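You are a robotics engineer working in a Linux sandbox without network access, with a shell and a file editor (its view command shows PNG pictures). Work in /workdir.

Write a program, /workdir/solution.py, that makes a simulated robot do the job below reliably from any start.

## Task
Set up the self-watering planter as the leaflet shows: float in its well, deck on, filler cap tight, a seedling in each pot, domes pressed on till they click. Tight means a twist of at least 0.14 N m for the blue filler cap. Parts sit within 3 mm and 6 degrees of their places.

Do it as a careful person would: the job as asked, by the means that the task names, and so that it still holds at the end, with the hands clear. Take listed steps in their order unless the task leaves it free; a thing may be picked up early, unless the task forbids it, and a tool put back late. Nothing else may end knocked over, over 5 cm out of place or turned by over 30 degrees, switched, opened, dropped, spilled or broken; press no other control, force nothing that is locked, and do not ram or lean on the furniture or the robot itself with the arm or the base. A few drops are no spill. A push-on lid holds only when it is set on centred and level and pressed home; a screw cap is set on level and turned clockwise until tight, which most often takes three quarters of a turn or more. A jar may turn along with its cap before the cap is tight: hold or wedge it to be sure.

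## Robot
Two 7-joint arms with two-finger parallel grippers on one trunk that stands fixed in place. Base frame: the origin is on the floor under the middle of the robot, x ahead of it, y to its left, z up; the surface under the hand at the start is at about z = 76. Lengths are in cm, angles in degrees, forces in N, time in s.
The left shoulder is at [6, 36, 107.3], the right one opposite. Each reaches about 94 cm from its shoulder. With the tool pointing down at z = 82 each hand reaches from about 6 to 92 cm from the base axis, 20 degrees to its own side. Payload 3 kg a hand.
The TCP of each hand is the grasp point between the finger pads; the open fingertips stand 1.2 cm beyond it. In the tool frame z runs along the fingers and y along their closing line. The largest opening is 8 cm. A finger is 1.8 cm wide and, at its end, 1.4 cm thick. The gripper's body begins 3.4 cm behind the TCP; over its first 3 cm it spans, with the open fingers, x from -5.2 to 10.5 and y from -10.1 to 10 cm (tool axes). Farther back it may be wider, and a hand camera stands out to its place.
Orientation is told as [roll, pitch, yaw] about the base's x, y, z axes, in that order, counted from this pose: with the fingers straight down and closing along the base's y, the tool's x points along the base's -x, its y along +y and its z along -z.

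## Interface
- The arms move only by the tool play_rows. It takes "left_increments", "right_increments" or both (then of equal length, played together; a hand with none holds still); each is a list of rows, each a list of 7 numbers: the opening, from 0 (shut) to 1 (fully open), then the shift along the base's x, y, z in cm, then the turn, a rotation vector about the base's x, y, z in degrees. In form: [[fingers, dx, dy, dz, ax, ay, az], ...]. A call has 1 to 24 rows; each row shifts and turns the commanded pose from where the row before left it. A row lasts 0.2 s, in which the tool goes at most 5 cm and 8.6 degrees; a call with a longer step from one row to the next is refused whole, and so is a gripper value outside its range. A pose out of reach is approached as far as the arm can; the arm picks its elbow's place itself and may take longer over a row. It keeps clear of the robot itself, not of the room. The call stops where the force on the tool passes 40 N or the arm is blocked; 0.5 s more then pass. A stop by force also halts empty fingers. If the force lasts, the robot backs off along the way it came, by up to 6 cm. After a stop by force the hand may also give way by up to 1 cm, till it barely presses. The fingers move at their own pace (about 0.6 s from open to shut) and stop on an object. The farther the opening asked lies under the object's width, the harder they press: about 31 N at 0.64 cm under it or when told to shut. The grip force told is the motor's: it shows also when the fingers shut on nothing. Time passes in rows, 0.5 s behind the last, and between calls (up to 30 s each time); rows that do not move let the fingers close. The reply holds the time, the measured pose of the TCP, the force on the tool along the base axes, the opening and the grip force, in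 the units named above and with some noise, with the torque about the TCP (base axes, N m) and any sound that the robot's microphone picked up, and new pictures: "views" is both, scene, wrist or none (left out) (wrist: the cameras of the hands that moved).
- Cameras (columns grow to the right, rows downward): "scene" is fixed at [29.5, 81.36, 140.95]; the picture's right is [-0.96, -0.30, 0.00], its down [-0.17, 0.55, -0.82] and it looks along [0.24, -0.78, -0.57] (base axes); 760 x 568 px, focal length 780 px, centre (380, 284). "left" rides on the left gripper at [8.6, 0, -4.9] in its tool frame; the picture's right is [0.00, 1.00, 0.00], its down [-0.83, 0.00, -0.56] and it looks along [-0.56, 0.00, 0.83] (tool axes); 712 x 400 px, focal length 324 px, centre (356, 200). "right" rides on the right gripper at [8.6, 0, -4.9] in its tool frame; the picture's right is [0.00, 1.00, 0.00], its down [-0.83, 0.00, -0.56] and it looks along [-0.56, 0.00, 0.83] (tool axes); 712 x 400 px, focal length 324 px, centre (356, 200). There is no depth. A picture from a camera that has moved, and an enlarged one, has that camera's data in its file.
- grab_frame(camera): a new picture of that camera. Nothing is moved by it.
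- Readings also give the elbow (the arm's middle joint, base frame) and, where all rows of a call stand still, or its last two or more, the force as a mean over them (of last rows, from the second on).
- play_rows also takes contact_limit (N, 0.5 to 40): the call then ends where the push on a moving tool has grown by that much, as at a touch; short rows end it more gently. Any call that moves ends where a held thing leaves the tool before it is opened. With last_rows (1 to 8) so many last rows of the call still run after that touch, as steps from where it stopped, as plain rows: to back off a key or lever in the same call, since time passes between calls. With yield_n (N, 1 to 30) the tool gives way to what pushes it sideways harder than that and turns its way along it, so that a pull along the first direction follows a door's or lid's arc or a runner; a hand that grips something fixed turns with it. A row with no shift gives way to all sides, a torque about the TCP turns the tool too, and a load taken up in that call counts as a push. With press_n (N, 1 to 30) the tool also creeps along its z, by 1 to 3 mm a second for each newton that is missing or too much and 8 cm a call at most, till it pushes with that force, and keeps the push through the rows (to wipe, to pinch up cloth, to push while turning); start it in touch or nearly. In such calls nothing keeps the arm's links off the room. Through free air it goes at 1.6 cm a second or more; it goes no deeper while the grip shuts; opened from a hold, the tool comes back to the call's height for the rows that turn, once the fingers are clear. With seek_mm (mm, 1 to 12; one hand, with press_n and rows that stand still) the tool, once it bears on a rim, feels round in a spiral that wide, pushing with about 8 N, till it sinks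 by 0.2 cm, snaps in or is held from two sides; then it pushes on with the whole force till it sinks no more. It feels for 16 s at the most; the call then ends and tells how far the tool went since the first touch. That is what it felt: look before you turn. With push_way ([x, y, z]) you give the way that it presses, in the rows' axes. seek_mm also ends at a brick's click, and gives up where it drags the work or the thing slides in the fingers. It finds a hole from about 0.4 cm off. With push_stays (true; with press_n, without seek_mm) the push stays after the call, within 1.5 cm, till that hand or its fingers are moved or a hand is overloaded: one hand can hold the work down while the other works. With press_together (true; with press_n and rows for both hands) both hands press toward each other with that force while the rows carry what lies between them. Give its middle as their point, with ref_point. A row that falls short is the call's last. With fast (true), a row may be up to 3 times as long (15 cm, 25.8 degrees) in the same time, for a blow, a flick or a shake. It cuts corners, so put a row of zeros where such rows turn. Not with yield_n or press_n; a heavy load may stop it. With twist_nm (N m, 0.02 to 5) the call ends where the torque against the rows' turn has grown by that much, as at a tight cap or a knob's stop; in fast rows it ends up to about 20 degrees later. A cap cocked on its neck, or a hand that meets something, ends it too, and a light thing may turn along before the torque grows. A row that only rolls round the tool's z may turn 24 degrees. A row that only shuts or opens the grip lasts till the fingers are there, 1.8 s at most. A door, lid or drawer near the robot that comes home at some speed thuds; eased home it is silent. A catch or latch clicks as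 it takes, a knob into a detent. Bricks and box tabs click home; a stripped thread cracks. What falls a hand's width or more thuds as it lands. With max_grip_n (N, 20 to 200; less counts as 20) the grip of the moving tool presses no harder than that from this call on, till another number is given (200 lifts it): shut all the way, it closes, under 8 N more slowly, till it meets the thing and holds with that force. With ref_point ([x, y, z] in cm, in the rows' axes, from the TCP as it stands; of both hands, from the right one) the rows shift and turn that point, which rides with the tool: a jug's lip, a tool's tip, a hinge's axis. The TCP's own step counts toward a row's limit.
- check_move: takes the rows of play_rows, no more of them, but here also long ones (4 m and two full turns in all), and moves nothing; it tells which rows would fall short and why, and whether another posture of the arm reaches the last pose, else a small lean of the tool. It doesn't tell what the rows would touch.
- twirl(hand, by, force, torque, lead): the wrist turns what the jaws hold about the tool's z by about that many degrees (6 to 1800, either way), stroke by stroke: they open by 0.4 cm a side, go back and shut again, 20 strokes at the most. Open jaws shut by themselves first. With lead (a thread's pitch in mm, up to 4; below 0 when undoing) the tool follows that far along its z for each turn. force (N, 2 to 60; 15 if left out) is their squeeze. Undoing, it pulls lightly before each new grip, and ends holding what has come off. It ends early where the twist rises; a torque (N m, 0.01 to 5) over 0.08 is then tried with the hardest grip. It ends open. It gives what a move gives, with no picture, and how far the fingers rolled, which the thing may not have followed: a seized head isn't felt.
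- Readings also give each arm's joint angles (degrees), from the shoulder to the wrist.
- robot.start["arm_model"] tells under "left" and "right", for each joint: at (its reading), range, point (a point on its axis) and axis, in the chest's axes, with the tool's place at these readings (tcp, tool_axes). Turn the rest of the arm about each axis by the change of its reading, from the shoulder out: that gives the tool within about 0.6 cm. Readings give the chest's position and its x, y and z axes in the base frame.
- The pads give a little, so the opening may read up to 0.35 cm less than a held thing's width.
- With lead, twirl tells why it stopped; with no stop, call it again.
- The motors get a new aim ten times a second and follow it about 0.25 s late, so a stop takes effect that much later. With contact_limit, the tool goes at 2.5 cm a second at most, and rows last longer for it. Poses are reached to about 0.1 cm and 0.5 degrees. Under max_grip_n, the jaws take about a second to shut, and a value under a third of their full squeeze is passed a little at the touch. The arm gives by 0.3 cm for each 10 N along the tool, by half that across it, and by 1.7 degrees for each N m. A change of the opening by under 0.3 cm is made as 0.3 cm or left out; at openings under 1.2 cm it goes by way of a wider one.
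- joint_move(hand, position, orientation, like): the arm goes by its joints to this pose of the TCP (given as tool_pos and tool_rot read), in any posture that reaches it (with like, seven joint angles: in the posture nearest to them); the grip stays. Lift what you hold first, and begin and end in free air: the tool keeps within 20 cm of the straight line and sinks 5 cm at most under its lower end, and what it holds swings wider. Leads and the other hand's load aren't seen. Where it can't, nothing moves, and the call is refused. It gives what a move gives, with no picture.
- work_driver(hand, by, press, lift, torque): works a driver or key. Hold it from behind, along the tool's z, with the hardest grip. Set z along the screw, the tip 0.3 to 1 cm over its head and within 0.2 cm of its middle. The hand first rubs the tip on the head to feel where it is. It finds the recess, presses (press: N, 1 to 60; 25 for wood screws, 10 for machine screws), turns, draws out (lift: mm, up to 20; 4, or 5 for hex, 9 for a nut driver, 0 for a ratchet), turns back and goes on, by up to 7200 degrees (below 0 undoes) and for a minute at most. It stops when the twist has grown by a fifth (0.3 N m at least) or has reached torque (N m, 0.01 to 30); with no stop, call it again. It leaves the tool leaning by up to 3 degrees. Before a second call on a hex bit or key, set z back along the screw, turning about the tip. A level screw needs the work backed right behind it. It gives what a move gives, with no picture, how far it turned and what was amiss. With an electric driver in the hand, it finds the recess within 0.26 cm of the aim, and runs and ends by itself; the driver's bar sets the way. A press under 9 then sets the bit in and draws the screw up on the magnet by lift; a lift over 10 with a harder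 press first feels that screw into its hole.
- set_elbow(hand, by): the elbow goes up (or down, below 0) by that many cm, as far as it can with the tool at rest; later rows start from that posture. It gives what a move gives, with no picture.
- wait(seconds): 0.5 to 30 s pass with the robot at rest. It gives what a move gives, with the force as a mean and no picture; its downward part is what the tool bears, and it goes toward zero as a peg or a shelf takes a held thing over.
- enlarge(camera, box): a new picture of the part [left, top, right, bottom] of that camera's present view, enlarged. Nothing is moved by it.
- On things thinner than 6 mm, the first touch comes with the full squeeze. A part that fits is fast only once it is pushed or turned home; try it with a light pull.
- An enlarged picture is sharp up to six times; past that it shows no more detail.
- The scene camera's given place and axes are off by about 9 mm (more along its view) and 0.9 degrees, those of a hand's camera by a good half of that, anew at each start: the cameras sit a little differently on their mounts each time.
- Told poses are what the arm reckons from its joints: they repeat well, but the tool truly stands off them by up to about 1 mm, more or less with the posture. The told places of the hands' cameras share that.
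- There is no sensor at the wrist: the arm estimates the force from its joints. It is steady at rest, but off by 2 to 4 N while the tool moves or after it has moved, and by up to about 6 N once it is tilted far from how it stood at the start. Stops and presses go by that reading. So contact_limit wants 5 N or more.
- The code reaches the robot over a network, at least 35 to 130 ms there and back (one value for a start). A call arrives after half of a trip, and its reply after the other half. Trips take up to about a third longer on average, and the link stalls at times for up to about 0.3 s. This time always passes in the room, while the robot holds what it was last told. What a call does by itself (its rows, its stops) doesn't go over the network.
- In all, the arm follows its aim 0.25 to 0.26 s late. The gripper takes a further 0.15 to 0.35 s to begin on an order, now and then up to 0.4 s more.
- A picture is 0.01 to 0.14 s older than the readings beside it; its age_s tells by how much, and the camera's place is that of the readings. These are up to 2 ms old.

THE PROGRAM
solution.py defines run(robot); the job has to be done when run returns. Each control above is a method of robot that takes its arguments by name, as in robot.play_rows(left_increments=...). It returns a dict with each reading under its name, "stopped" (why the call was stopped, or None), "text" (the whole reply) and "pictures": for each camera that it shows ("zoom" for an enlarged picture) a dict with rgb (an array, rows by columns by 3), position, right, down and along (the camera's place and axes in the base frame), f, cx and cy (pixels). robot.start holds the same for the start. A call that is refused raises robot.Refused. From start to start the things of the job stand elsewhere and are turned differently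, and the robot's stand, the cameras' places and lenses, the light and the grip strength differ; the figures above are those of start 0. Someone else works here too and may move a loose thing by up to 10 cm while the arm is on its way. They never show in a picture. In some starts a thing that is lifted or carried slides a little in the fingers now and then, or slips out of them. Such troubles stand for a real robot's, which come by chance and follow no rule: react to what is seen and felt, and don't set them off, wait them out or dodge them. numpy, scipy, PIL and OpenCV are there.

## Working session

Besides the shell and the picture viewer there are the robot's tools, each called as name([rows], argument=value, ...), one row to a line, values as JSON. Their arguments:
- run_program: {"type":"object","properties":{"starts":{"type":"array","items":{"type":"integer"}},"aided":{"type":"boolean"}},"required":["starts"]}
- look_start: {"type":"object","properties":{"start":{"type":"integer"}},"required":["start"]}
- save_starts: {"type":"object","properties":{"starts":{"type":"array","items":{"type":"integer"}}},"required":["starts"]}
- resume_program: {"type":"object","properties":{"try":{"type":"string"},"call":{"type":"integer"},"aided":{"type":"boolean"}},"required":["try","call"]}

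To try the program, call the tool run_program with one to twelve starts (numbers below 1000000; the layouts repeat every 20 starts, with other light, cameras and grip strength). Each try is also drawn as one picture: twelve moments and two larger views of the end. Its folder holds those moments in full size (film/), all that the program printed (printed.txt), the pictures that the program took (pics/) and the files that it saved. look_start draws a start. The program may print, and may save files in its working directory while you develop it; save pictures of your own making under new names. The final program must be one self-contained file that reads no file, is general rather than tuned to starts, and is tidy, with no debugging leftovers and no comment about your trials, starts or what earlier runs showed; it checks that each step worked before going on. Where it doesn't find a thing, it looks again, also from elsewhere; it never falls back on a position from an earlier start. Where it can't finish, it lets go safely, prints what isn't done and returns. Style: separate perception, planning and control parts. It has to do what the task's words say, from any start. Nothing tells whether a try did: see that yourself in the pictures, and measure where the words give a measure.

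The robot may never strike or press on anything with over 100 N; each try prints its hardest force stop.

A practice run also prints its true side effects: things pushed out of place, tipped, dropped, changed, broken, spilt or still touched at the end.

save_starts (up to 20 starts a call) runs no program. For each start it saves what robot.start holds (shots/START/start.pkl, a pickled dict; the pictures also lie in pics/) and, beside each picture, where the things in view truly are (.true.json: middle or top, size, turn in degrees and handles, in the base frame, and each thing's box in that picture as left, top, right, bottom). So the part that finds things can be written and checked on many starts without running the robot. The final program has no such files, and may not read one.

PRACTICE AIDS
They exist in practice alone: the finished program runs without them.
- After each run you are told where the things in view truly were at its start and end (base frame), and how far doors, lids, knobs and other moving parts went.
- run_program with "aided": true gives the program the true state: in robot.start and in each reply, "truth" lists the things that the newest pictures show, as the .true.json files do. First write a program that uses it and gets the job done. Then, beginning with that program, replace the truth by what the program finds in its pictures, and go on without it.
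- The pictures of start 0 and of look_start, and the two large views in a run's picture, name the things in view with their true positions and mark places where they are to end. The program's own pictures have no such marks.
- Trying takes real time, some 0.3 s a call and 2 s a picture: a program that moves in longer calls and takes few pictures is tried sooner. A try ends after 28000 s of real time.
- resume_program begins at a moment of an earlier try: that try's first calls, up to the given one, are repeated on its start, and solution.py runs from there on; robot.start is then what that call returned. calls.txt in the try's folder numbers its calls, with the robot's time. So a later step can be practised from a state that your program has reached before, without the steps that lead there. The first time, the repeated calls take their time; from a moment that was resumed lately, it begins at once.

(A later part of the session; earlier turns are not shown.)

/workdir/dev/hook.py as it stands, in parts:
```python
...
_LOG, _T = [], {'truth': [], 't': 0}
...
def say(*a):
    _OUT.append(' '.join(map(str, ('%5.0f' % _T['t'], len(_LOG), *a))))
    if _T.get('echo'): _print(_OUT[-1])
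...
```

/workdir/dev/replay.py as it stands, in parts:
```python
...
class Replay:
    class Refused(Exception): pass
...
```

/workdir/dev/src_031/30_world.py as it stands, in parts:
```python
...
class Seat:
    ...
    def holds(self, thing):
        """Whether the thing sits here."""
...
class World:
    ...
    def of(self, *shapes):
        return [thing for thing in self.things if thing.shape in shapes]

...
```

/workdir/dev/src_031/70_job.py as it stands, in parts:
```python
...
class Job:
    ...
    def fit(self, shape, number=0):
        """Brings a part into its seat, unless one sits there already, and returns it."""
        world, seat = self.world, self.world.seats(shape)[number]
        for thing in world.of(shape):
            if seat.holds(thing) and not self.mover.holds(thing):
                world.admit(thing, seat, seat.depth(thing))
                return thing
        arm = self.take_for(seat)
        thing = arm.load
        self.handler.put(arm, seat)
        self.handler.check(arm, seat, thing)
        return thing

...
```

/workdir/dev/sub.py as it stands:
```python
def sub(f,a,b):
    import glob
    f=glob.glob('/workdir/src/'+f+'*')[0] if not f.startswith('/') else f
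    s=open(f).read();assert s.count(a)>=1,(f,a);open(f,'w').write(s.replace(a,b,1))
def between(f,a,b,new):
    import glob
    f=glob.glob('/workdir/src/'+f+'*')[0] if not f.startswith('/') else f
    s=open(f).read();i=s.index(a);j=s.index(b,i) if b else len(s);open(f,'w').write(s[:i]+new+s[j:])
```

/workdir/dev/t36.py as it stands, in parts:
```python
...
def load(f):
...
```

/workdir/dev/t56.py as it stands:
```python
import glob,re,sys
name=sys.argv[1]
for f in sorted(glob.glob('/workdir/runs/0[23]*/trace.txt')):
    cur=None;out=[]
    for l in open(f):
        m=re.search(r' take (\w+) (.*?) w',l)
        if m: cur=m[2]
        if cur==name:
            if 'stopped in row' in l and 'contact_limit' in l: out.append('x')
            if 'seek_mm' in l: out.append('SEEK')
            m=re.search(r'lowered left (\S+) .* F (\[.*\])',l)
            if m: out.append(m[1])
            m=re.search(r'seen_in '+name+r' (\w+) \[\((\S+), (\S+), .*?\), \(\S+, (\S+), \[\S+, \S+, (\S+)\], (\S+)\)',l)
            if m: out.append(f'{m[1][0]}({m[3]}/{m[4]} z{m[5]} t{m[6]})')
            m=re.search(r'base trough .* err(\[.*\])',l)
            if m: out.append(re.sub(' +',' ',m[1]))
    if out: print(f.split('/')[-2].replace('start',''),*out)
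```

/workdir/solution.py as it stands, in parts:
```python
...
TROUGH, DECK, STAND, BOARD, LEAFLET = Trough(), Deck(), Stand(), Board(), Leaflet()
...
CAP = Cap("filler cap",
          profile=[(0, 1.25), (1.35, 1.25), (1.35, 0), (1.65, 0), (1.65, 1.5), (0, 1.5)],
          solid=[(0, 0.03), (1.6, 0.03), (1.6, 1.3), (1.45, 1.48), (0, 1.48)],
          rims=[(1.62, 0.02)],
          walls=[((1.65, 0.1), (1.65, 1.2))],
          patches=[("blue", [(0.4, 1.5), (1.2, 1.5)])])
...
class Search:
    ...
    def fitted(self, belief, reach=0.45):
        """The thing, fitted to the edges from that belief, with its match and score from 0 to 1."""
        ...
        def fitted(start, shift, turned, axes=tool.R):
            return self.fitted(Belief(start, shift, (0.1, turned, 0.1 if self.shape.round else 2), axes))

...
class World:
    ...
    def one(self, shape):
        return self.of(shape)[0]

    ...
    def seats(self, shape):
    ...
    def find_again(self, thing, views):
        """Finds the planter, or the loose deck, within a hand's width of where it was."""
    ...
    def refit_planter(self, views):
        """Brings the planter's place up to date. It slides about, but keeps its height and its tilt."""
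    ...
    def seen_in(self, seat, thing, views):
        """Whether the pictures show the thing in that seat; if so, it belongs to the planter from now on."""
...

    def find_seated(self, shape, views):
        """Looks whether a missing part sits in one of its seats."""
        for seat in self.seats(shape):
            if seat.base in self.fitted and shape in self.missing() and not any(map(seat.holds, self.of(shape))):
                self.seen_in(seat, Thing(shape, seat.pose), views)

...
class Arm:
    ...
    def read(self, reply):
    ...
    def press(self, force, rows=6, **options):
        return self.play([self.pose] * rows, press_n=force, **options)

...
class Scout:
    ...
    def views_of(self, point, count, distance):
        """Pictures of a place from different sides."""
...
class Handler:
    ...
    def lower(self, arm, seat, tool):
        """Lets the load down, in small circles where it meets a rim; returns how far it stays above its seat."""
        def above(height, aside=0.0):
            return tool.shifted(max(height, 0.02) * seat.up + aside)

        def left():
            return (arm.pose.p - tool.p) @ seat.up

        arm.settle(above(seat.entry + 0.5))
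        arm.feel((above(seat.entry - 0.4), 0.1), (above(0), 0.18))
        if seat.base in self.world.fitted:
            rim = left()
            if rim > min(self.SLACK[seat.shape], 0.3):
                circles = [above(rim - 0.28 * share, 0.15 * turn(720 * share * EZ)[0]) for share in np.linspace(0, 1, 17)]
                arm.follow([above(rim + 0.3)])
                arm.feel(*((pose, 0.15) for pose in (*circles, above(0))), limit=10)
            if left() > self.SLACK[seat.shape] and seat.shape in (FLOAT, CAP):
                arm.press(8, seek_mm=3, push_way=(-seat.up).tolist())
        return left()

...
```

```bash
cd /workdir && cat src/62_mover.py src/46_router.py; dev/brief.sh 031_start64 031_start70 | grep -E '####|!!|found again|False|REFUSED|leant'; python dev/moved.py 031_start{60,62,64,68,69,70,75}
```

```text
# ======================================================================================================
# Control: getting about, and looking
# ======================================================================================================

class Mover:
    """Moves one arm at a time along planned ways; the other waits at its home, off to the side."""

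    def __init__(self, arms, planner):
        self.arms, self.planner = arms, planner

    @property
    def snaps(self):
        """How many clicks have been heard so far."""
        return sum(arm.snaps for arm in self.arms)

    def travel(self, arm, goals, alone=True):
        """Takes the arm to the first of the goals to which there is a way, and returns that one's number."""
        if alone:
            self.park(self.planner.other(arm))
            if not arm.load and arm.wound_up(50):
                self.park(arm)
        numbers = range(len(goals))
        for number in (*numbers[:3], *numbers[3::len(goals) // 6 + 1]):
            for way in Router(self.planner, arm, goals[number]).ways()[:3 if len(goals) > 1 else 8]:
                if arm.can_follow(way):
                    arm.follow(way)
                    return number
        raise Trouble(f"the {arm.hand} arm finds no way")

    def park(self, arm):
        if arm.pose.off(arm.home)[0] > 2:
            self.travel(arm, [arm.home], alone=False)
            if not arm.load and arm.wound_up(25):
                arm.unwind()

    def back_off(self):
        """Gets the hands out from between things: straight up with a load, else back the way they point."""
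        for arm in self.arms:
            for distance in (0, 3, 6, 9):
                pose = arm.pose.shifted(distance * EZ) if arm.load else arm.pose.along(-distance)
                if np.isfinite(self.planner.judge(arm, [pose], arm.opening, under_way=True, caution=6)[0]):
                    break
            if distance and arm.can_follow([pose]):
                arm.follow([pose], 1.5)

    def holds(self, thing):
        """The arm that holds the thing, if any does."""
        return next((arm for arm in self.arms if arm.load is thing), None)

    def nearest(self, point):
        return min(self.arms, key=lambda arm: norm(arm.pose.p - point))

    def arm_for(self, point):
        """The arm that holds something, or else the one on that side."""
        return max(self.arms, key=lambda arm: (arm.load is not None, SIDE[arm.hand] * point[1]))


class Scout:
    """Takes the pictures from which things are found."""

    # Each view: the point looked at, from the board's middle and to the hand's own side; yaw, lean and distance.
    SURVEY = [(2, 10, 0, 15, 42), (3, 12, 45, -10, 36), (3, 10, 0, -22, 36), (3, 8, -45, -5, 36),
              (10, 27, -55, -5, 38), (8, 30, 0, -15, 34), (-8, 20, 0, -20, 34),
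              (10, 17, -145, -22, 34)]
    OVERVIEW = [(14, 32, -60, -5, 62), (16, 40, 0, -5, 62), (12, 30, 0, -22, 60), (18, 14, 0, 0, 66), (14, 32, 50, -5, 62)]

    def __init__(self, world, mover):
        self.world, self.mover = world, mover
        self.leads, self.doubted = [], None

    def high_view(self, arm, pose):
        """Goes, high over the table, to that pose or the nearest that the arm reaches, and takes a picture."""
        for _ in range(30):
            if arm.kinematics.reaches(pose):
                break
            out = (pose.p - arm.kinematics.points[0]) * [1, 1, 0]
            pose = pose.shifted(1.5 * unit(out) * np.sign(55 - norm(out)))
        if arm.can_follow([pose]):
            arm.follow([pose])
        return arm.look()

    def survey(self):
        """Finds everything, with both cameras from many sides."""
        world, arms, views, close_views, far_views = self.world, self.mover.arms, [], [], []
        for arm in arms:
            arm.follow([arm.home])
        for arm in arms:
            views.append(self.high_view(arm, Pose([45, 14 * SIDE[arm.hand], 112], TOOL_DOWN)))
            arm.camera.balance(views[-1])
            arm.follow([arm.home])
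        board = Search(BOARD, views, Ground()).long_thing(np.array([65, 0]), 30)
        for arm in arms:
            side = SIDE[arm.hand]
            for x, y, yaw, lean, distance in self.OVERVIEW:
                far_views.append(self.high_view(arm, arm.aimed(board.middle + [x, side * y, 0], side * yaw, lean, distance)))
            for x, y, yaw, lean, distance in self.SURVEY:
                views.append(self.high_view(arm, arm.aimed(board.middle + [x, side * y, 0], side * yaw, lean, distance)))
                if y < 15:
                    close_views.append(arm.look(board.middle + [1, 0, 2] + circle(10, 0)[0]))
            arm.follow([arm.home])
        world.find_large(board, views, close_views)
        for shape in (POT, PLUG, CAP, FLOAT, DOME):
            doubtful = world.find_parts(shape, views, world.one(BOARD).middle, np.array([25, 50]))
            self.leads += doubtful * (shape in world.missing())
        for view in views + far_views:
            world.clutter.add(view, world.things)
        world.clutter.conclude(world.things)

    def views_of(self, point, count, distance):
        """Pictures of a place from different sides."""
        arm, views = self.mover.arm_for(point), []
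        for _ in range(count):
            self.mover.travel(arm, self.mover.planner.viewpoints(arm, point, distance, views))
            views.append(arm.look())
            if arm.load:
                views[-1].fingers.append(Thing(arm.load.shape, arm.load.pose))
        return views

    def forget(self, thing):
        """Notes that a thing has to be looked for anew, first near where it was."""
        if thing.shape.round:
            self.world.things.remove(thing)
            self.world.fitted = [other for other in self.world.fitted if other is not thing]
            self.leads.insert(0, thing.middle * [1, 1, 0] + (TABLE_Z + 3) * EZ)
        else:
            self.doubted = thing

    def find_missing(self):
        """Looks for what was lost: where it was last, and then all over the place of work."""
        world = self.world
        if self.doubted:
            world.find_again(self.doubted, self.views_of(self.doubted.middle, 4, 38))
            self.doubted = None
        places = self.leads + list(world.one(BOARD).middle + grid((-14, 6), (-36, -12, 12, 36), (2,)))
        self.leads = []
        for place in sorted(places, key=lambda place: norm(place - places[0])):
            if not world.missing():
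                return
            views = self.views_of(place, 3, 32)
            if world.one(TROUGH).distance(place) < 6:
                world.refit_planter(views)
            for shape in world.missing():
                world.find_seated(shape, views)
            for shape in world.missing():
                world.find_parts(shape, views, place, 16)
        if world.missing():
            raise Trouble(f"a {world.missing()[0].name} is not to be found")


# ======================================================================================================
# Planning: ways through the air
# ======================================================================================================

class Route:
    """Waypoints (way), the poses on each leg between them, and what being at each of those costs."""

    BLOCKED = 100.0

    def __init__(self, way, legs, costs):
        self.way, self.clear, self.costs = way, np.isfinite(costs).all(), costs.clip(max=self.BLOCKED)
        self.stations = [(number, pose) for number, leg in enumerate(legs) for pose in leg]
        self.cost = self.costs.max() + 0.05 * self.costs.sum() + 0.04 * len(costs) + 0.1 * len(way)


class Router:
    """Finds ways from where an arm is to a goal: plain ones first, and where they are tight, bent ones."""

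    EASY, TIGHT, BENDS = 0.5, 3.0, 80
    SPREAD = np.array([4, 4, 4, 8, 8, 0, 15])  # of a bend, in the kinematics' coordinates

    def __init__(self, planner, arm, goal):
        self.kinematics, self.start, self.goal = arm.kinematics, arm.pose, goal
        self.judge = partial(planner.judge, arm, opening=max(arm.order, arm.opening), under_way=True, caution=4)
        self.cramped_ends = [end for end in (self.start, goal) if np.isinf(self.judge([end])[0])]
        self.random = np.random.default_rng(0)

    def plain_ways(self):
        start, goal = self.start, self.goal
        top, halfway = max(start.p[2], goal.p[2]), self.kinematics.halfway(start, goal)
        yield [goal]
        for up in (0, 3, 6, 10, 15):
            yield [start.at_height(top + up), goal.at_height(top + up), goal]
        for up in (3, 8):
            for via in ([], [pose.aligned(-EZ).at_height(top + up) for pose in (start, goal)]):
                yield [start.shifted(up * EZ), *via, goal.shifted(up * EZ), goal]
        for back, up, via in itertools.product((10, 20), (3, 10), (halfway, halfway.aligned(-EZ))):
            via = Pose([max(halfway.p[0] - back, 42), halfway.p[1], top + up], via.R)
            yield [start.at_height(top + up), via, goal.at_height(top + up), goal]

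    def weighed(self, way):
        """Next to an end that is cramped itself, a lack of room is dear but no bar."""
        legs = [self.kinematics.between(a, b, 2.0, 10) for a, b in zip([self.start] + way, way)]
        poses = sum(legs, [])
        costs = self.judge(poses)
        for end in self.cramped_ends:
            costs[np.all(np.less([pose.off(end) for pose in poses], (4, 12)), axis=1) & np.isinf(costs)] = 20
        return Route(way, legs, costs)

    def bent(self, route):
        """The way with a new waypoint beside one of its dearer poses, perhaps instead of the waypoints next to it."""
        number, pose = route.stations[np.argmax(route.costs * self.random.random(len(route.costs)))]
        bend = self.SPREAD * self.random.normal(size=7) * self.random.uniform(0.3, 1.5)
        via = Pose(*self.kinematics.poses(self.kinematics.coordinates(pose.p, pose.R) + bend))
        before, after = self.random.integers(2, size=2)
        return route.way[:max(number - before, 0)] + [via] + route.way[number + after:-1] + [self.goal]

    def ways(self):
        """The clear ways that were found, as lists of waypoints; the best come first."""
        routes = []
        for way in self.plain_ways():
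            routes.append(self.weighed(way))
            if routes[-1].costs.max() < self.EASY:
                break
        best = cheapest(routes)
        for _ in range(self.BENDS):
            if best.costs.max() > self.TIGHT:
                best = cheapest([best, self.weighed(self.bent(best))])
        return [route.way for route in sorted({best, *routes}, key=lambda route: route.cost) if route.clear]


#### 031_start64
  713 418 !! To put seedling 2 in: the seedling slipped out of the fingers.
  724 427   seen_in seedling False [(0.07, 0.15, [0.02, -0.05, 0.0], 0.1), (0.08, 0.15, [0.06, -0.14, 0.06], 2.2)]
  724 427   seen_in seedling False [(0.08, 0.15, [0.03, -0.07, 0.01], 0.2), (0.07, 0.13, [0.14, -0.11, 0.07], 1.6)]
 1164 688 !! The planter is set up.
#### 031_start70
  437 253 !! To put pot 2 in: the pot slipped out of the fingers.
  448 262   seen_in pot False [(0.14, 0.18, [0.07, 0.0, 0.06], 0.2), (0.17, 0.24, [0.64, -0.07, 0.13], 5.7)]
  448 262   seen_in pot False [(0.2, 0.29, [0.05, 0.0, 0.07], 0.2), (0.23, 0.34, [0.37, -0.28, -0.12], 4.3)]
  685 414 !! To press dome 1 on: the dome slipped out of the fingers.
  695 423   seen_in dome False [(0.03, 0.05, [0.0, 0.0, 0.0], 0.0), (0.03, 0.05, [0.0, 0.0, 0.0], 0.0)]
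  695 423   seen_in dome False [(0.18, 0.33, [0.01, -0.02, -0.06], 0.1), (0.15, 0.32, [-0.48, 0.27, -0.62], 1.7)]
  695 423   seen_in dome False [(0.28, 0.36, [-0.04, -0.05, -0.09], 0.1), (0.26, 0.4, [-0.11, 0.01, -0.32], 2.7)]
  873 539 !! The planter is set up.
031_start60 []
031_start62 []
031_start64 []
031_start68 []
031_start69 []
031_start70 []
031_start75 []
```

```bash
cd /workdir && for n in deck float pot seedling dome; do echo == $n; python dev/t56.py $n | grep ^031; done
```

```text
== deck
031_60 [ 0.09 -0.03 0.03] 0.03 T(0.8/0.8 z-0.0 t0.6)
031_62 [ 0.02 -0.02 0.01] 0.02 T(0.87/0.86 z0.02 t0.2)
031_64 [-0.07 -0.13 -0.02] 0.02 T(0.84/0.85 z0.05 t0.6)
031_65 [-0.01 -0.02 0.05] 0.00 T(0.83/0.84 z0.02 t0.3)
031_68 [-0.01 -0.01 0.02] 0.03 T(0.83/0.84 z-0.02 t0.1)
031_69 [-0.05 -0.01 0.01] 0.01 T(0.83/0.86 z-0.05 t0.7)
031_70 [-0.01 -0.05 0. ] x -0.01 T(0.76/0.76 z-0.06 t2.0)
031_75 [-0.05 0.05 0.03] 0.06 T(0.83/0.83 z-0.03 t0.3)
== float
031_60 [-0.02 -0.03 0.02] 0.00 T(0.48/0.46 z-0.46 t0.5)
031_62 [-0.02 -0. 0. ] -0.00 T(0.55/0.62 z0.42 t6.8)
031_64 [-0. -0.04 -0.03] 0.02 T(0.51/0.56 z0.78 t3.4)
031_65 [-0.01 -0.06 0.05] -0.06 T(0.5/0.48 z-0.29 t0.3)
031_68 [-0.04 -0.01 0.03] 0.05 T(0.52/0.52 z-0.1 t0.3)
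031_69 [-0.08 -0.03 0.02] x 0.23 T(0.61/0.61 z1.21 t0.5)
031_70 [-0.04 -0.04 0.02] -0.01 T(0.58/0.6 z-0.3 t2.5)
031_75 [-0.02 0.06 0.03] 0.07 T(0.55/0.59 z-0.15 t1.1)
== pot
031_60 0.10 T(0.82/0.82 z-0.02 t0.2) 0.02 T(0.81/0.82 z0.02 t0.1) 0.06 T(0.8/0.81 z0.03 t0.3)
031_62 0.05 T(0.76/0.75 z-0.03 t0.4) 0.03 0.05 T(0.8/0.78 z-0.01 t0.4) 0.03 0.07 T(0.82/0.82 z-0.01 t0.4)
031_64 0.07 T(0.82/0.81 z0.0 t0.1) -0.01 0.05 T(0.79/0.79 z0.03 t0.1) 0.01 0.02 T(0.82/0.81 z0.01 t0.1)
031_68 0.07 T(0.76/0.77 z0.01 t0.4) -0.03 T(0.79/0.82 z-0.01 t0.6) 0.08 T(0.81/0.82 z-0.03 t0.6)
031_69 0.03 T(0.81/0.82 z0.0 t0.2) 0.04 T(0.82/0.81 z-0.02 t0.2) 0.09 T(0.81/0.82 z-0.0 t0.2)
031_70 0.05 T(0.8/0.8 z0.0 t0.2) F(0.18/0.24 z0.13 t5.7) F(0.29/0.34 z-0.12 t4.3) 0.16 T(0.8/0.81 z-0.03 t0.2) 0.07 T(0.8/0.8 z0.0 t0.3)
031_75 0.06 T(0.8/0.81 z-0.02 t0.2) 0.14 T(0.81/0.81 z-0.03 t0.1) 0.15 T(0.81/0.82 z-0.02 t0.1)
== seedling
031_60 0.05 T(0.51/0.52 z0.44 t3.8) x 0.03 T(0.48/0.5 z0.4 t1.9) 0.03 T(0.46/0.51 z0.44 t4.4)
031_62 -0.05 T(0.45/0.58 z0.38 t2.8) -0.06 T(0.45/0.52 z0.35 t4.2) -0.04 T(0.46/0.52 z0.48 t6.6)
031_64 -0.03 T(0.4/0.49 z0.35 t2.7) F(0.15/0.15 z0.06 t2.2) F(0.15/0.13 z0.07 t1.6) 0.04 0.13 T(0.56/0.51 z0.53 t5.6) 0.06 0.06 0.05 T(0.51/0.55 z0.03 t1.2)
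031_68 -0.03 T(0.51/0.59 z0.42 t4.1) -0.01 T(0.45/0.47 z0.43 t3.6) -0.01 T(0.48/0.47 z0.16 t4.9)
031_69 0.06 T(0.51/0.45 z0.27 t3.2) -0.01 T(0.48/0.52 z0.31 t3.0) -0.04 T(0.5/0.52 z0.26 t4.3)
031_70 0.03 T(0.47/0.57 z0.42 t5.1) -0.09 T(0.45/0.51 z0.37 t4.6) 0.02 T(0.47/0.5 z0.33 t4.8)
031_75 0.03 T(0.52/0.51 z0.39 t9.6) -0.04 T(0.48/0.49 z0.5 t5.7) 0.01 0.03 T(0.49/0.52 z0.45 t3.9)
== dome
031_60 0.06 T(0.75/0.76 z-0.01 t0.1) x 0.04 T(0.67/0.65 z-0.08 t0.9) x 0.04 T(0.61/0.63 z0.06 t0.6) x
031_62 0.02 T(0.71/0.69 z-0.05 t1.5) x 0.03 T(0.75/0.75 z0.01 t0.3) x 0.09 T(0.83/0.82 z-0.1 t0.3) x
031_64 0.04 T(0.71/0.73 z0.07 t0.5) x 0.08 T(0.72/0.73 z0.01 t0.2) x -0.01 T(0.77/0.79 z-0.21 t0.4) x
031_68 x 0.03 T(0.73/0.71 z0.07 t1.6) x -0.01 T(0.76/0.76 z0.02 t0.7) x -0.02 T(0.76/0.75 z-0.03 t0.8) x
031_69 -0.01 T(0.69/0.65 z-0.32 t0.4) x -0.04 T(0.66/0.65 z-0.06 t0.3) x 0.02 T(0.73/0.67 z-0.06 t2.3) x
031_70 F(0.05/0.05 z0.0 t0.0) F(0.33/0.32 z-0.62 t1.7) F(0.36/0.4 z-0.32 t2.7) 0.05 T(0.69/0.68 z-0.03 t0.6) x 0.04 T(0.68/0.67 z-0.03 t0.9) x -0.02 T(0.69/0.7 z-0.04 t0.5) x
031_75 -0.00 T(0.75/0.74 z-0.04 t0.4) x 0.01 T(0.72/0.73 z-0.02 t0.4) x 0.03 0.01 T(0.69/0.69 z-0.03 t0.4) x
```

```bash
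cd /workdir && cat dev/replay.py dev/sub.py dev/mkfault.py
```

```text
"replay.py RUN [own] [calls...] : runs the program against a logged try; draws the last fit made after each given call"
import sys,glob,os,pickle
os.environ['OMP_NUM_THREADS']='1';os.environ['OPENBLAS_NUM_THREADS']='1'
RUN=sorted(glob.glob(f'/workdir/runs/{sys.argv[1]}*'))[0];ARG=sys.argv[2:]
if 'own' in ARG: ARG.remove('own');exec(compile(open(RUN+'/solution.py').read(),'sol','exec'))
else:
    for _f in sorted(glob.glob('/workdir/src/[0-9]*.py'))+['/workdir/dev/hook.py']: exec(compile(open(_f).read(),_f,'exec'))
_s=open('/workdir/dev/lib.py').read();exec(_s[_s.index('def draw'):])
WANT=[int(a) for a in ARG if a.isdigit()];FITS={};STATE={}
class End(BaseException): pass
class Replay:
    class Refused(Exception): pass
    def __init__(s): s.start,s.log=pickle.load(open(RUN+'/log.pkl','rb'));s.i=0
    def __getattr__(s,name):
        def call(**k):
            if s.i>=len(s.log) or (WANT and s.i>=max(WANT)): raise End
            while s.log[s.i][0]!=name or (name=='play_rows' and set(k)!=set(s.log[s.i][1])):
                if name=='check_move': return dict(text='every row is in reach')
                if name=='play_rows' and s.log[s.i][0]!='check_move' and not (s.log[s.i][0]=='play_rows' and len(s.log[s.i][1])==1): _LOG.append(None) if 0 else 0;return s.last
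                s.i+=1;_LOG.append(('skip',))
                if s.i>=len(s.log): raise End
            r=s.log[s.i][2];s.i+=1
            if isinstance(r,str): raise s.Refused(r)
            if 'left_tool_pos' in r: s.last=r
            return {**r,'pictures':{c:{**p,'rgb':cv2.imdecode(p['rgb'],-1)} for c,p in r['pictures'].items()}}
        return call
def keep(r,s,*b):
    if len(_LOG) in WANT: FITS.setdefault((len(_LOG),s.shape.name,id(s.views[-1]),len(s.views)),[]).append((r,s.views,[Thing(o.shape,o.pose) for o in s.others]))
after(Search,'fitted',keep)
after(Job,'__init__',lambda r,s,*a:STATE.update(job=s))
_T['echo']=True
if 'quiet' in ARG: _print=lambda *a:None
try: _run(Spy(Replay()))
except (End,RuntimeError): pass
import builtins;print=builtins.print
def overlays():
    ims=[]
    for k,c in FITS.items():
        t,vs,oth=max(c,key=lambda c:c[0].score)
        if len(vs)==1 or 'all' in ARG:
            for v in vs[-2:]:
                im=draw(v,[t],oth);cv2.putText(im,f'{k[0]} {k[1]} s{t.score:.2f} m{t.match:.2f} t{t.pose.tilt:.0f}',(4,16),0,.55,(255,255,0),2);ims.append(im)
    return ims
if WANT and sys.argv[0].endswith('replay.py'): save(overlays(),2,1 if len(FITS)<7 else .8)
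def sub(f,a,b):
    import glob
    f=glob.glob('/workdir/src/'+f+'*')[0] if not f.startswith('/') else f
    s=open(f).read();assert s.count(a)>=1,(f,a);open(f,'w').write(s.replace(a,b,1))
def between(f,a,b,new):
    import glob
    f=glob.glob('/workdir/src/'+f+'*')[0] if not f.startswith('/') else f
    s=open(f).read();i=s.index(a);j=s.index(b,i) if b else len(s);open(f,'w').write(s[:i]+new+s[j:])
"mkfault.py START:fault,fault ... -> dev/fault.py"
import sys,pickle
T={}
for a in sys.argv[1:]:
    s,f=a.split(':');st=pickle.load(open(f'/workdir/shots/{s}/start.pkl','rb'));T[tuple(st['left_tool_pos'])]=f.split(',')
open('/workdir/dev/fault.py','w').write('''
_FT=%r
_FAULTS=[]
def _init(r, job, robot):
    _FAULTS[:] = next((f for p, f in _FT.items() if norm(np.array(p) - robot.start['left_tool_pos']) < .3), []); say('faults', _FAULTS)
after(Job, '__init__', _init)
def _fault(name):
    if name in _FAULTS:
        _FAULTS.remove(name); say('FAULT', name); return True
_lower = Handler.lower
def lower(s, arm, seat, tool):
    if seat.shape is DOME and seat.base.shape is POT and len(s.world.loose(DOME)) == 1 and _fault('domeoff'): tool = tool.shifted(np.array([.3, .1, 0]))
    return _lower(s, arm, seat, tool)
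Handler.lower = lower
_press = Arm.press
def press(s, force, *a, **k):
    if not k and 'nopress' in _FAULTS:
        if force == 30: _fault('nopress')
        return
    return _press(s, force, *a, **k)
Arm.press = press
def _moved(w, t, d, yaw=0):
    w.shift(t, Pose(t.pose.p + np.array([*d, 0]), turn(yaw * EZ) @ t.pose.R))
def _step(job, name, *a, **k):
    w = job.world
    if name == 'put the float in its well' and _fault('float'): _moved(w, w.one(FLOAT), (-5, 3))
    if name == 'put the float in its well' and _fault('trough0'): _moved(w, w.one(TROUGH), (-4, 5), 12)
    if name == 'put the deck on' and _fault('deck'): _moved(w, w.one(DECK), (-1, -6), 10)
    if name == 'screw the filler cap tight' and _fault('trough1'): _moved(w, w.one(TROUGH), (3, -6), -10)
    if name == 'screw the filler cap tight' and _fault('cap'): _moved(w, w.one(CAP), (-7, -2))
    if name == 'put pot 3 in' and _fault('pot'): _moved(w, w.loose(POT)[0], (-6, 6))
    if name == 'put seedling 2 in' and _fault('trough2'): _moved(w, w.one(TROUGH), (-1, 6.4), 3)
    if name == 'put seedling 3 in' and _fault('plug'): _moved(w, w.loose(PLUG)[0], (-2, 2))
    if name == 'press dome 2 on' and _fault('trough3'): _moved(w, w.one(TROUGH), (2.5, 1), 0)
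    if name == 'press dome 3 on' and _fault('dome'): _moved(w, w.loose(DOME)[0], (-8, -4))
before(Job, 'attempt', _step)
_follow = Arm.follow
def follow(s, way, step=4.8):
    "drop/NAME/number/share/lean"
    if s.load and step == 4.8 and norm((way[-1].p - s.pose.p)[:2]) > 5:
        for f in _FAULTS:
            k = f.split('/')
            if k[0] == 'drop' and k[1] in s.load.name and sum(t.shape is s.load.shape for t in _T['job'].world.fitted) == int(k[2]):
                _fault(f); poses = s.path(way, step, 8.3, eased=True)
                far = np.array([norm((p.p - s.pose.p)[:2]) for p in poses]); n = max(1, int(np.argmax(far >= float(k[3]) * far[-1])))
                if float(k[4]):
                    s.play(poses[:n + 1]); p = s.pose.shifted(4 * EZ); _follow(s, [p @ Pose(R=turn(float(k[4]) * EY))])
                    load, s.load = s.load, None; s.open_to(8)
                else:
                    s.play(poses[:n + 1]); load, s.load = s.load, None; s.order = min(s.opening + 2.2, 8) if load.shape is not DECK else 4.4; s.play([s.pose] * 3)
                s.call('wait', seconds=1.5); s.look(); say('dropped', load.middle, terr(load))
                raise Lost(load, f'the {load.name} was dropped on purpose')
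    return _follow(s, way, step)
Arm.follow = follow
after(Job, '__init__', lambda r, j, robot: _T.update(job=j))
''' % T)
```

```bash
cd /workdir && python - <<'EOF'
exec(open('/workdir/dev/sub.py').read())
sub('64','''                arm.press(8, seek_mm=3, push_way=(-seat.up).tolist())
''','''                arm.press(8, seek_mm=3, push_way=down)
            elif seat.shape is CAP:
                arm.press(8, push_way=down)  # sets it level, should the rim have turned it in the fingers
''')
sub('64','''            rim = left()
''','''            rim, down = left(), (-seat.up).tolist()
''')
sub('30','''    def find_seated(self''','''    def deck_came_off(self, views):
        """Whether the deck, which nothing holds in place as long as it is bare, has left its ledges."""
        deck = self.one(DECK)
        if self.fitted[-1] is not deck or self.seen_in(self.seats(DECK)[0], deck, views):
            return False
        self.fitted.remove(deck)
        return True

    def find_seated(self''')
sub('62','''                world.refit_planter(views)
''','''                world.refit_planter(views)
                if world.deck_came_off(views):
                    self.find_long_thing(world.one(DECK))
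''')
between('62','''    def find_missing(self):''','''        places = self.leads''','''    def find_long_thing(self, thing):
        """Looks for the planter or the loose deck, which stays in doubt till it is found."""
        self.doubted = thing
        self.world.find_again(thing, self.views_of(thing.middle, 4, 38))
        self.doubted = None

    def find_missing(self):
        """Looks for what was lost: where it was last, and then all over the place of work."""
        world = self.world
        if self.doubted:
            self.find_long_thing(self.doubted)
''')
EOF
cat > dev/live.tpl <<'EOF'

class Relive:
    "feeds a logged try up to a call, then goes on with the real robot"
    def __init__(s, robot, run, n):
        s.robot, s.Refused, s.i = robot, robot.Refused, 0
        s.start, s.log = pickle.load(open(f'/workdir/runs/{run}/log.pkl', 'rb')); s.log = s.log[:n]
    def __getattr__(s, name):
        def call(**k):
            while s.i < len(s.log) and (s.log[s.i][0] != name or (name == 'play_rows' and set(k) != set(s.log[s.i][1]))):
                if name == 'check_move': return dict(text='every row is in reach')
                if name == 'play_rows' and s.log[s.i][0] != 'check_move' and not (s.log[s.i][0] == 'play_rows' and len(s.log[s.i][1]) == 1): return s.last
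                s.i += 1
            if s.i >= len(s.log):
                if s.i == len(s.log): s.robot.wait(seconds=0.5); s.i += 1; say('LIVE')
                return getattr(s.robot, name)(**k)
            r = s.log[s.i][2]; s.i += 1
            if isinstance(r, str): raise s.Refused(r)
            if 'left_tool_pos' in r: s.last = r
            return {**r, 'pictures': {c: {**p, 'rgb': cv2.imdecode(p['rgb'], -1)} for c, p in r['pictures'].items()}}
        return call
_run2 = run
def run(robot): _run2(Relive(robot, 'RUN', CALL))
EOF
cat > dev/live.sh <<'EOF'
#!/bin/bash
# live.sh RUN CALL [extra files] : builds a solution.py for resume_program that has the whole state of the logged try
cd /workdir && sed -e "s/RUN/$1/; s/CALL/$2/" dev/live.tpl > dev/live.py && sed 's/_T\[k\] > 4/_T[k] > 9/' dev/hook.py > dev/hook9.py && shift 2 && ./build.sh dev/hook9.py dev/live.py "$@"
EOF
chmod +x dev/live.sh; grep -n "fit(CAP)" src/70_job.py; sed -n 1,40p src/00_geometry.py
```

```text
116:        cap, seat = self.fit(CAP), self.world.seats(CAP)[0]
"""Set up the self-watering planter: float, deck, filler cap, pots, seedlings, domes.

Parts of this file, in order: geometry, part models, perception, planning, control, the job.
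Lengths are in cm, angles in degrees, forces in N, all in the robot's base frame unless said otherwise.
"""
import itertools
import re
from contextlib import contextmanager
from functools import partial

import cv2
import numpy as np
from scipy import ndimage
from scipy.linalg import block_diag
from scipy.spatial.transform import Rotation

# ======================================================================================================
# Geometry
# ======================================================================================================

EX, EY, EZ = np.eye(3)
TOOL_DOWN = np.diag([-1.0, 1.0, -1.0])
HANDS = ("left", "right")
SIDE = {"left": 1, "right": -1}


def norm(v, axis=-1):
    return np.linalg.norm(v, axis=axis)


def unit(v):
    v = np.asarray(v, float)
    return v / np.maximum(norm(v), 1e-9)[..., None]


def wrap(angle):
    return (angle + 180.0) % 360.0 - 180.0


def turn(vector):
```

```bash
cd /workdir && python - <<'EOF'
exec(open('/workdir/dev/sub.py').read())
sub('70','''        for thing in world.of(shape):
            if seat.holds(thing)''','''        if seat.base not in world.fitted:
            self.fit(seat.base.shape)
        for thing in world.of(shape):
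            if seat.holds(thing)''')
EOF
dev/live.sh 031_start65 186
```

```text
(no output)
```

resume_program(try="031_start65", call=186, aided=true)

```text
start 65: the program ran to its end; ended at 1032 s after 422 calls; force stops 0; side effects: none; picture: runs/033_start65/film.png
truly, at the start (base frame, cm): white planter trough middle [61.3, 10.0, 80.0], turned -90.0 degrees; cork float middle [80.6, -6.2, 78.8], turned 119.0 degrees; green planter deck middle [72.3, 10.0, 79.3], turned -90.0 degrees; small clay pot middle [52.7, 31.7, 78.0], turned -82.0 degrees; basil seedling plug middle [60.4, 26.6, 80.4], turned -96.0 degrees; small clay pot middle [66.5, 36.2, 79.1], turned -90.0 degrees; basil seedling plug middle [66.9, 30.6, 80.4], turned 11.0 degrees; small clay pot middle [73.7, 36.2, 79.1], turned -90.0 degrees; basil seedling plug middle [73.7, 29.0, 80.4], turned -90.0 degrees; clear dome middle [54.7, -20.6, 78.9], turned -110.0 degrees; clear dome middle [67.0, -12.1, 79.4], turned -10.0 degrees; clear dome middle [73.4, -6.8, 79.4], turned -85.0 degrees; blue filler cap middle [78.5, 2.0, 76.7], turned 92.0 degrees; coffee pot middle [67.0, -31.3, 80.5], turned 90.0 degrees; potting work board middle [66.5, 10.0, 77.1], turned -90.0 degrees; planter leaflet middle [86.4, 30.6, 89.3], turned -90.0 degrees
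truly, at the end (base frame, cm): white planter trough middle [61.3, 9.9, 80.0], turned -90.0 degrees; green planter deck middle [61.3, 9.9, 83.4], turned -91.0 degrees; small clay pot middle [61.2, 5.8, 81.9], turned -71.0 degrees; basil seedling plug middle [61.3, 5.7, 83.6], turned -57.0 degrees; small clay pot middle [61.4, 18.6, 81.9], turned -45.0 degrees; basil seedling plug middle [61.3, 12.2, 83.6], turned 26.0 degrees; small clay pot middle [61.4, 12.3, 81.9], turned -135.0 degrees; basil seedling plug middle [61.3, 18.5, 83.6], turned -90.0 degrees; clear dome middle [61.4, 12.3, 86.3], turned -155.0 degrees; clear dome middle [61.2, 5.8, 86.3], turned 50.0 degrees; clear dome middle [61.4, 18.6, 86.3], turned -101.0 degrees; blue filler cap middle [61.2, -0.5, 84.1], turned -74.0 degrees; music box lid middle [66.8, -68.0, 84.0], turned to -0.0 degrees (shut 0.0, open 100.0)
truly, parts that move: soda stand head slides from 0 (shut) to 150 (open) mm: 0 at the start, 0 to 0 on the way, 0 at the end; music box lid turns from 0 (shut) to 100 (open) degrees: -0 at the start, -0 to -0 on the way, -0 at the end; soda siphon stand gas button slides from 0 (shut) to 6 (open) mm: -0 at the start, -0 to -0 on the way, -0 at the end; lighter trigger slides from 0 (shut) to 3 (open) mm: -0 at the start, -0 to -0 on the way, -0 at the end
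187 To screw the filler cap tight: the filler cap does not sit as it should.
245 To screw the filler cap tight: the filler cap is no longer as it was seen.
608 The planter is set up.
calls 608 pictures 143 sim 1032 real 1246 cpu 109
```

```bash
cd /workdir && awk '$2>=186 && $2<=330' runs/033_start65/trace.txt | cut -c1-230
```

```text
  277 187   planter ['0.53', '0.60', '0.41', '0.57', '0.41', '0.43', '0.60', '0.47', '0.45', '0.60', '0.47']  err[-0.01 -0.04  0.05] tilt 0.1/0 yaw-0.2
  277 187   seen_in filler cap False [(0.2, 0.29, [-0.0, 0.06, 0.03], 0.1), (0.21, 0.31, [0.12, -0.0, 0.31], 7.8)]
  277 187 !! To screw the filler cap tight: the filler cap does not sit as it should.
  277 187 LIVE
  326 198   planter ['0.53', '0.43', '0.53', '0.53', '0.43', '0.53', '0.53', '0.42', '0.49', '0.47']  err[-0.   -0.05  0.07] tilt 0.1/0 yaw-0.1
  326 198   seen_in deck False [(0.33, 0.36, [0.06, -0.08, 0.04], 1.0), (0.34, 0.37, [0.14, -0.23, 0.11], 1.1)]
  334 201   unwound right [-10. -40. -19. 153. -14.  67. -20.]
  351 213   found again deck s0.72 m0.74 n129 [60.72 10.05 81.73] -91  err[0.02 0.05 0.03] tilt 37.0/36 yaw0.4
  351 213   parts filler cap [([59.3, 2.2, 83.7], 0.62, 124)] doubt 2
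  351 213 take left deck w2.2 cost 11.7 [60.7  9.3 82. ] y-0 l[-3. -7.] -> [61.2  9.9 82.5] tilt 37>0
  370 217   refit deck 1 s0.70 m0.78 n1 [60.65 10.01 81.83] t36  err[-0.05  0.01  0.13] tilt 36.3/36 yaw0.5
  375 220   refit deck 1 s0.66 m0.79 n1 [60.66 10.   81.77] t36  err[-0.04  0.    0.07] tilt 36.1/36 yaw0.5
  375 220   refit deck 2 s0.73 m0.82 n1 [60.65 10.01 81.8 ] t36  err[-0.05  0.01  0.1 ] tilt 36.3/36 yaw0.5
  393 230   held deck m0.79 slid [-0.   -0.03  0.02] [ 0.03 -0.02  0.03]  err[-0.04 -0.06  0.03] tilt 0.4/0 yaw0.2
  393 231   planter ['0.82']  err[ 0.04 -0.04  0.04] tilt 0.1/0 yaw-0.3
  393 231   base trough ['0.84'] [61.23  9.95 80.04]  err[ 0.03 -0.05  0.04] tilt 0.1/0 yaw-0.3
  400 235   lowered left 0.09 off [0.01 0.03 0.09] F [ 0.3 -0.9  0.5] op 2.12 dq 2
  404 238   seen_in deck True [(0.77, 0.8, [0.01, 0.0, 0.0], 0.1), (0.77, 0.8, [0.02, 0.0, 0.0], 0.1)]
  404 238 take right filler cap w3.3 cost 11.9 [58.9  2.4 84.4] y160 l[ 5. 14.] -> [49.2 -7.5 77.6] tilt 124>90
  422 245 !! To screw the filler cap tight: the filler cap is no longer as it was seen.
  442 257   planter ['0.88', '0.88']  err[-0.03  0.01  0.05] tilt 0.1/0 yaw-0.2
  442 257   seen_in deck True [(0.85, 0.84, [-0.01, 0.0, 0.0], 0.0), (0.82, 0.81, [-0.01, -0.01, 0.0], 0.7)]
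  442 257   seen_in filler cap False [(0.19, 0.26, [-0.04, 0.07, -0.53], 0.2), (0.21, 0.3, [-0.35, 0.08, -0.48], 6.1)]
  442 257   parts filler cap [([50.3, 3.6, 76.8], 0.79, 0)] doubt 0
  442 257 take left filler cap w3.3 cost 1.6 [50.3  3.6 77.5] y-0 l[0. 0.] -> [61.1 -0.4 84. ] tilt 0>0
  448 261   refit filler cap 1 s0.78 m0.75 n1 [50.3   3.6  76.87] t0  err[-0.    0.    0.17] tilt 0.0/0
  453 264   refit filler cap 1 s0.76 m0.73 n1 [50.23  3.58 76.9 ] t0  err[-0.07 -0.02  0.2 ] tilt 0.0/0
  453 264   refit filler cap 2 s0.84 m0.81 n1 [50.25  3.59 76.92] t0  err[-0.05 -0.01  0.22] tilt 0.0/0
  465 274   held filler cap m0.66 slid [ 0.02 -0.02  0.02] [ 0.02 -0.03 -0.  ]  err[-0.12  0.06  0.12] tilt 0.3/0
  465 275   planter ['0.89']  err[-0.03 -0.03  0.05] tilt 0.0/0 yaw-0.3
  465 275   base deck ['0.81'] [61.15  9.97 83.51]  err[-0.05 -0.03  0.11] tilt 0.0/0 yaw-0.3
  472 279    play_rows {'contact_limit': 6.0} stopped in row 10 (left hand): the force on the tool changed by as much as was asked [61.12, -0.49, 86.02] [0.3, -0.8, -0.8]
  481 283   lowered left 0.03 off [ 0.02 -0.04  0.03] F [-1.6  2.3  7.2] op 3.16 dq 0
  487 287   planter ['0.87']  err[ 0.01 -0.09  0.04] tilt 0.0/0 yaw-0.3
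  487 287   seen_in filler cap True [(0.72, 0.68, [0.02, -0.01, 0.01], 0.2), (0.74, 0.7, [0.01, -0.1, 0.08], 1.6)]
  496 293    play_rows {'contact_limit': 6.0} stopped in row 10 (left hand): the force on the tool changed by as much as was asked [61.25, 22.14, 84.08] [0.3, 2.3, -1.5]
  502 298   refit filler cap 1 s0.74 m0.71 n1 [61.18 -0.58 84.74] t0  err[-0.02 -0.08  0.14] tilt 0.0/0
  506 301   refit filler cap 1 s0.72 m0.68 n1 [61.12 -0.58 84.76] t0  err[-0.08 -0.08  0.16] tilt 0.0/0
  506 301   refit filler cap 2 s0.80 m0.76 n1 [61.16 -0.58 84.76] t0  err[-0.04 -0.08  0.16] tilt 0.0/0
  544 307    twirl {'hand': 'right', 'by': 360, 'force': 25, 'torque': 0.25, 'lead': 3} fingers rolled: 360.0 / strokes: 4 [61.14, -0.59, 85.18] [1.3, 0.9, 1.5]
  582 308    twirl {'hand': 'right', 'by': 360, 'force': 25, 'torque': 0.25, 'lead': 3} fingers rolled: 318.0 / strokes: 5 / stopped: the twist at the wrist rose to the torque asked for [61.16, -0.53, 84.93] [1.3, 1.5, 0.7]
  588 313   planter ['0.74', '0.74']  err[ 0.01 -0.02  0.04] tilt 0.1/0 yaw-0.4
  588 313   seen_in filler cap True [(0.76, 0.72, [0.03, -0.06, -0.6], 0.3), (0.78, 0.74, [0.17, -0.17, -0.45], 3.3)]
  588 313 == put pot 1 in
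  588 313 take left pot w4.7 cost 2.7 [66.5 36.2 81.6] y-60 l[ 0. -0.] -> [61.4 18.7 79.9] tilt 0>0
  597 319   refit pot 1 s0.77 m0.79 n1 [66.57 36.19 79.15] t0  err[-0.03 -0.01  0.05] tilt 0.0/0
  602 322   refit pot 1 s0.80 m0.81 n1 [66.56 36.2  79.15] t0  err[-0.04  0.    0.05] tilt 0.0/0
  602 322   refit pot 2 s0.82 m0.84 n1 [66.56 36.2  79.16] t0  err[-0.04 -0.    0.06] tilt 0.0/0
```

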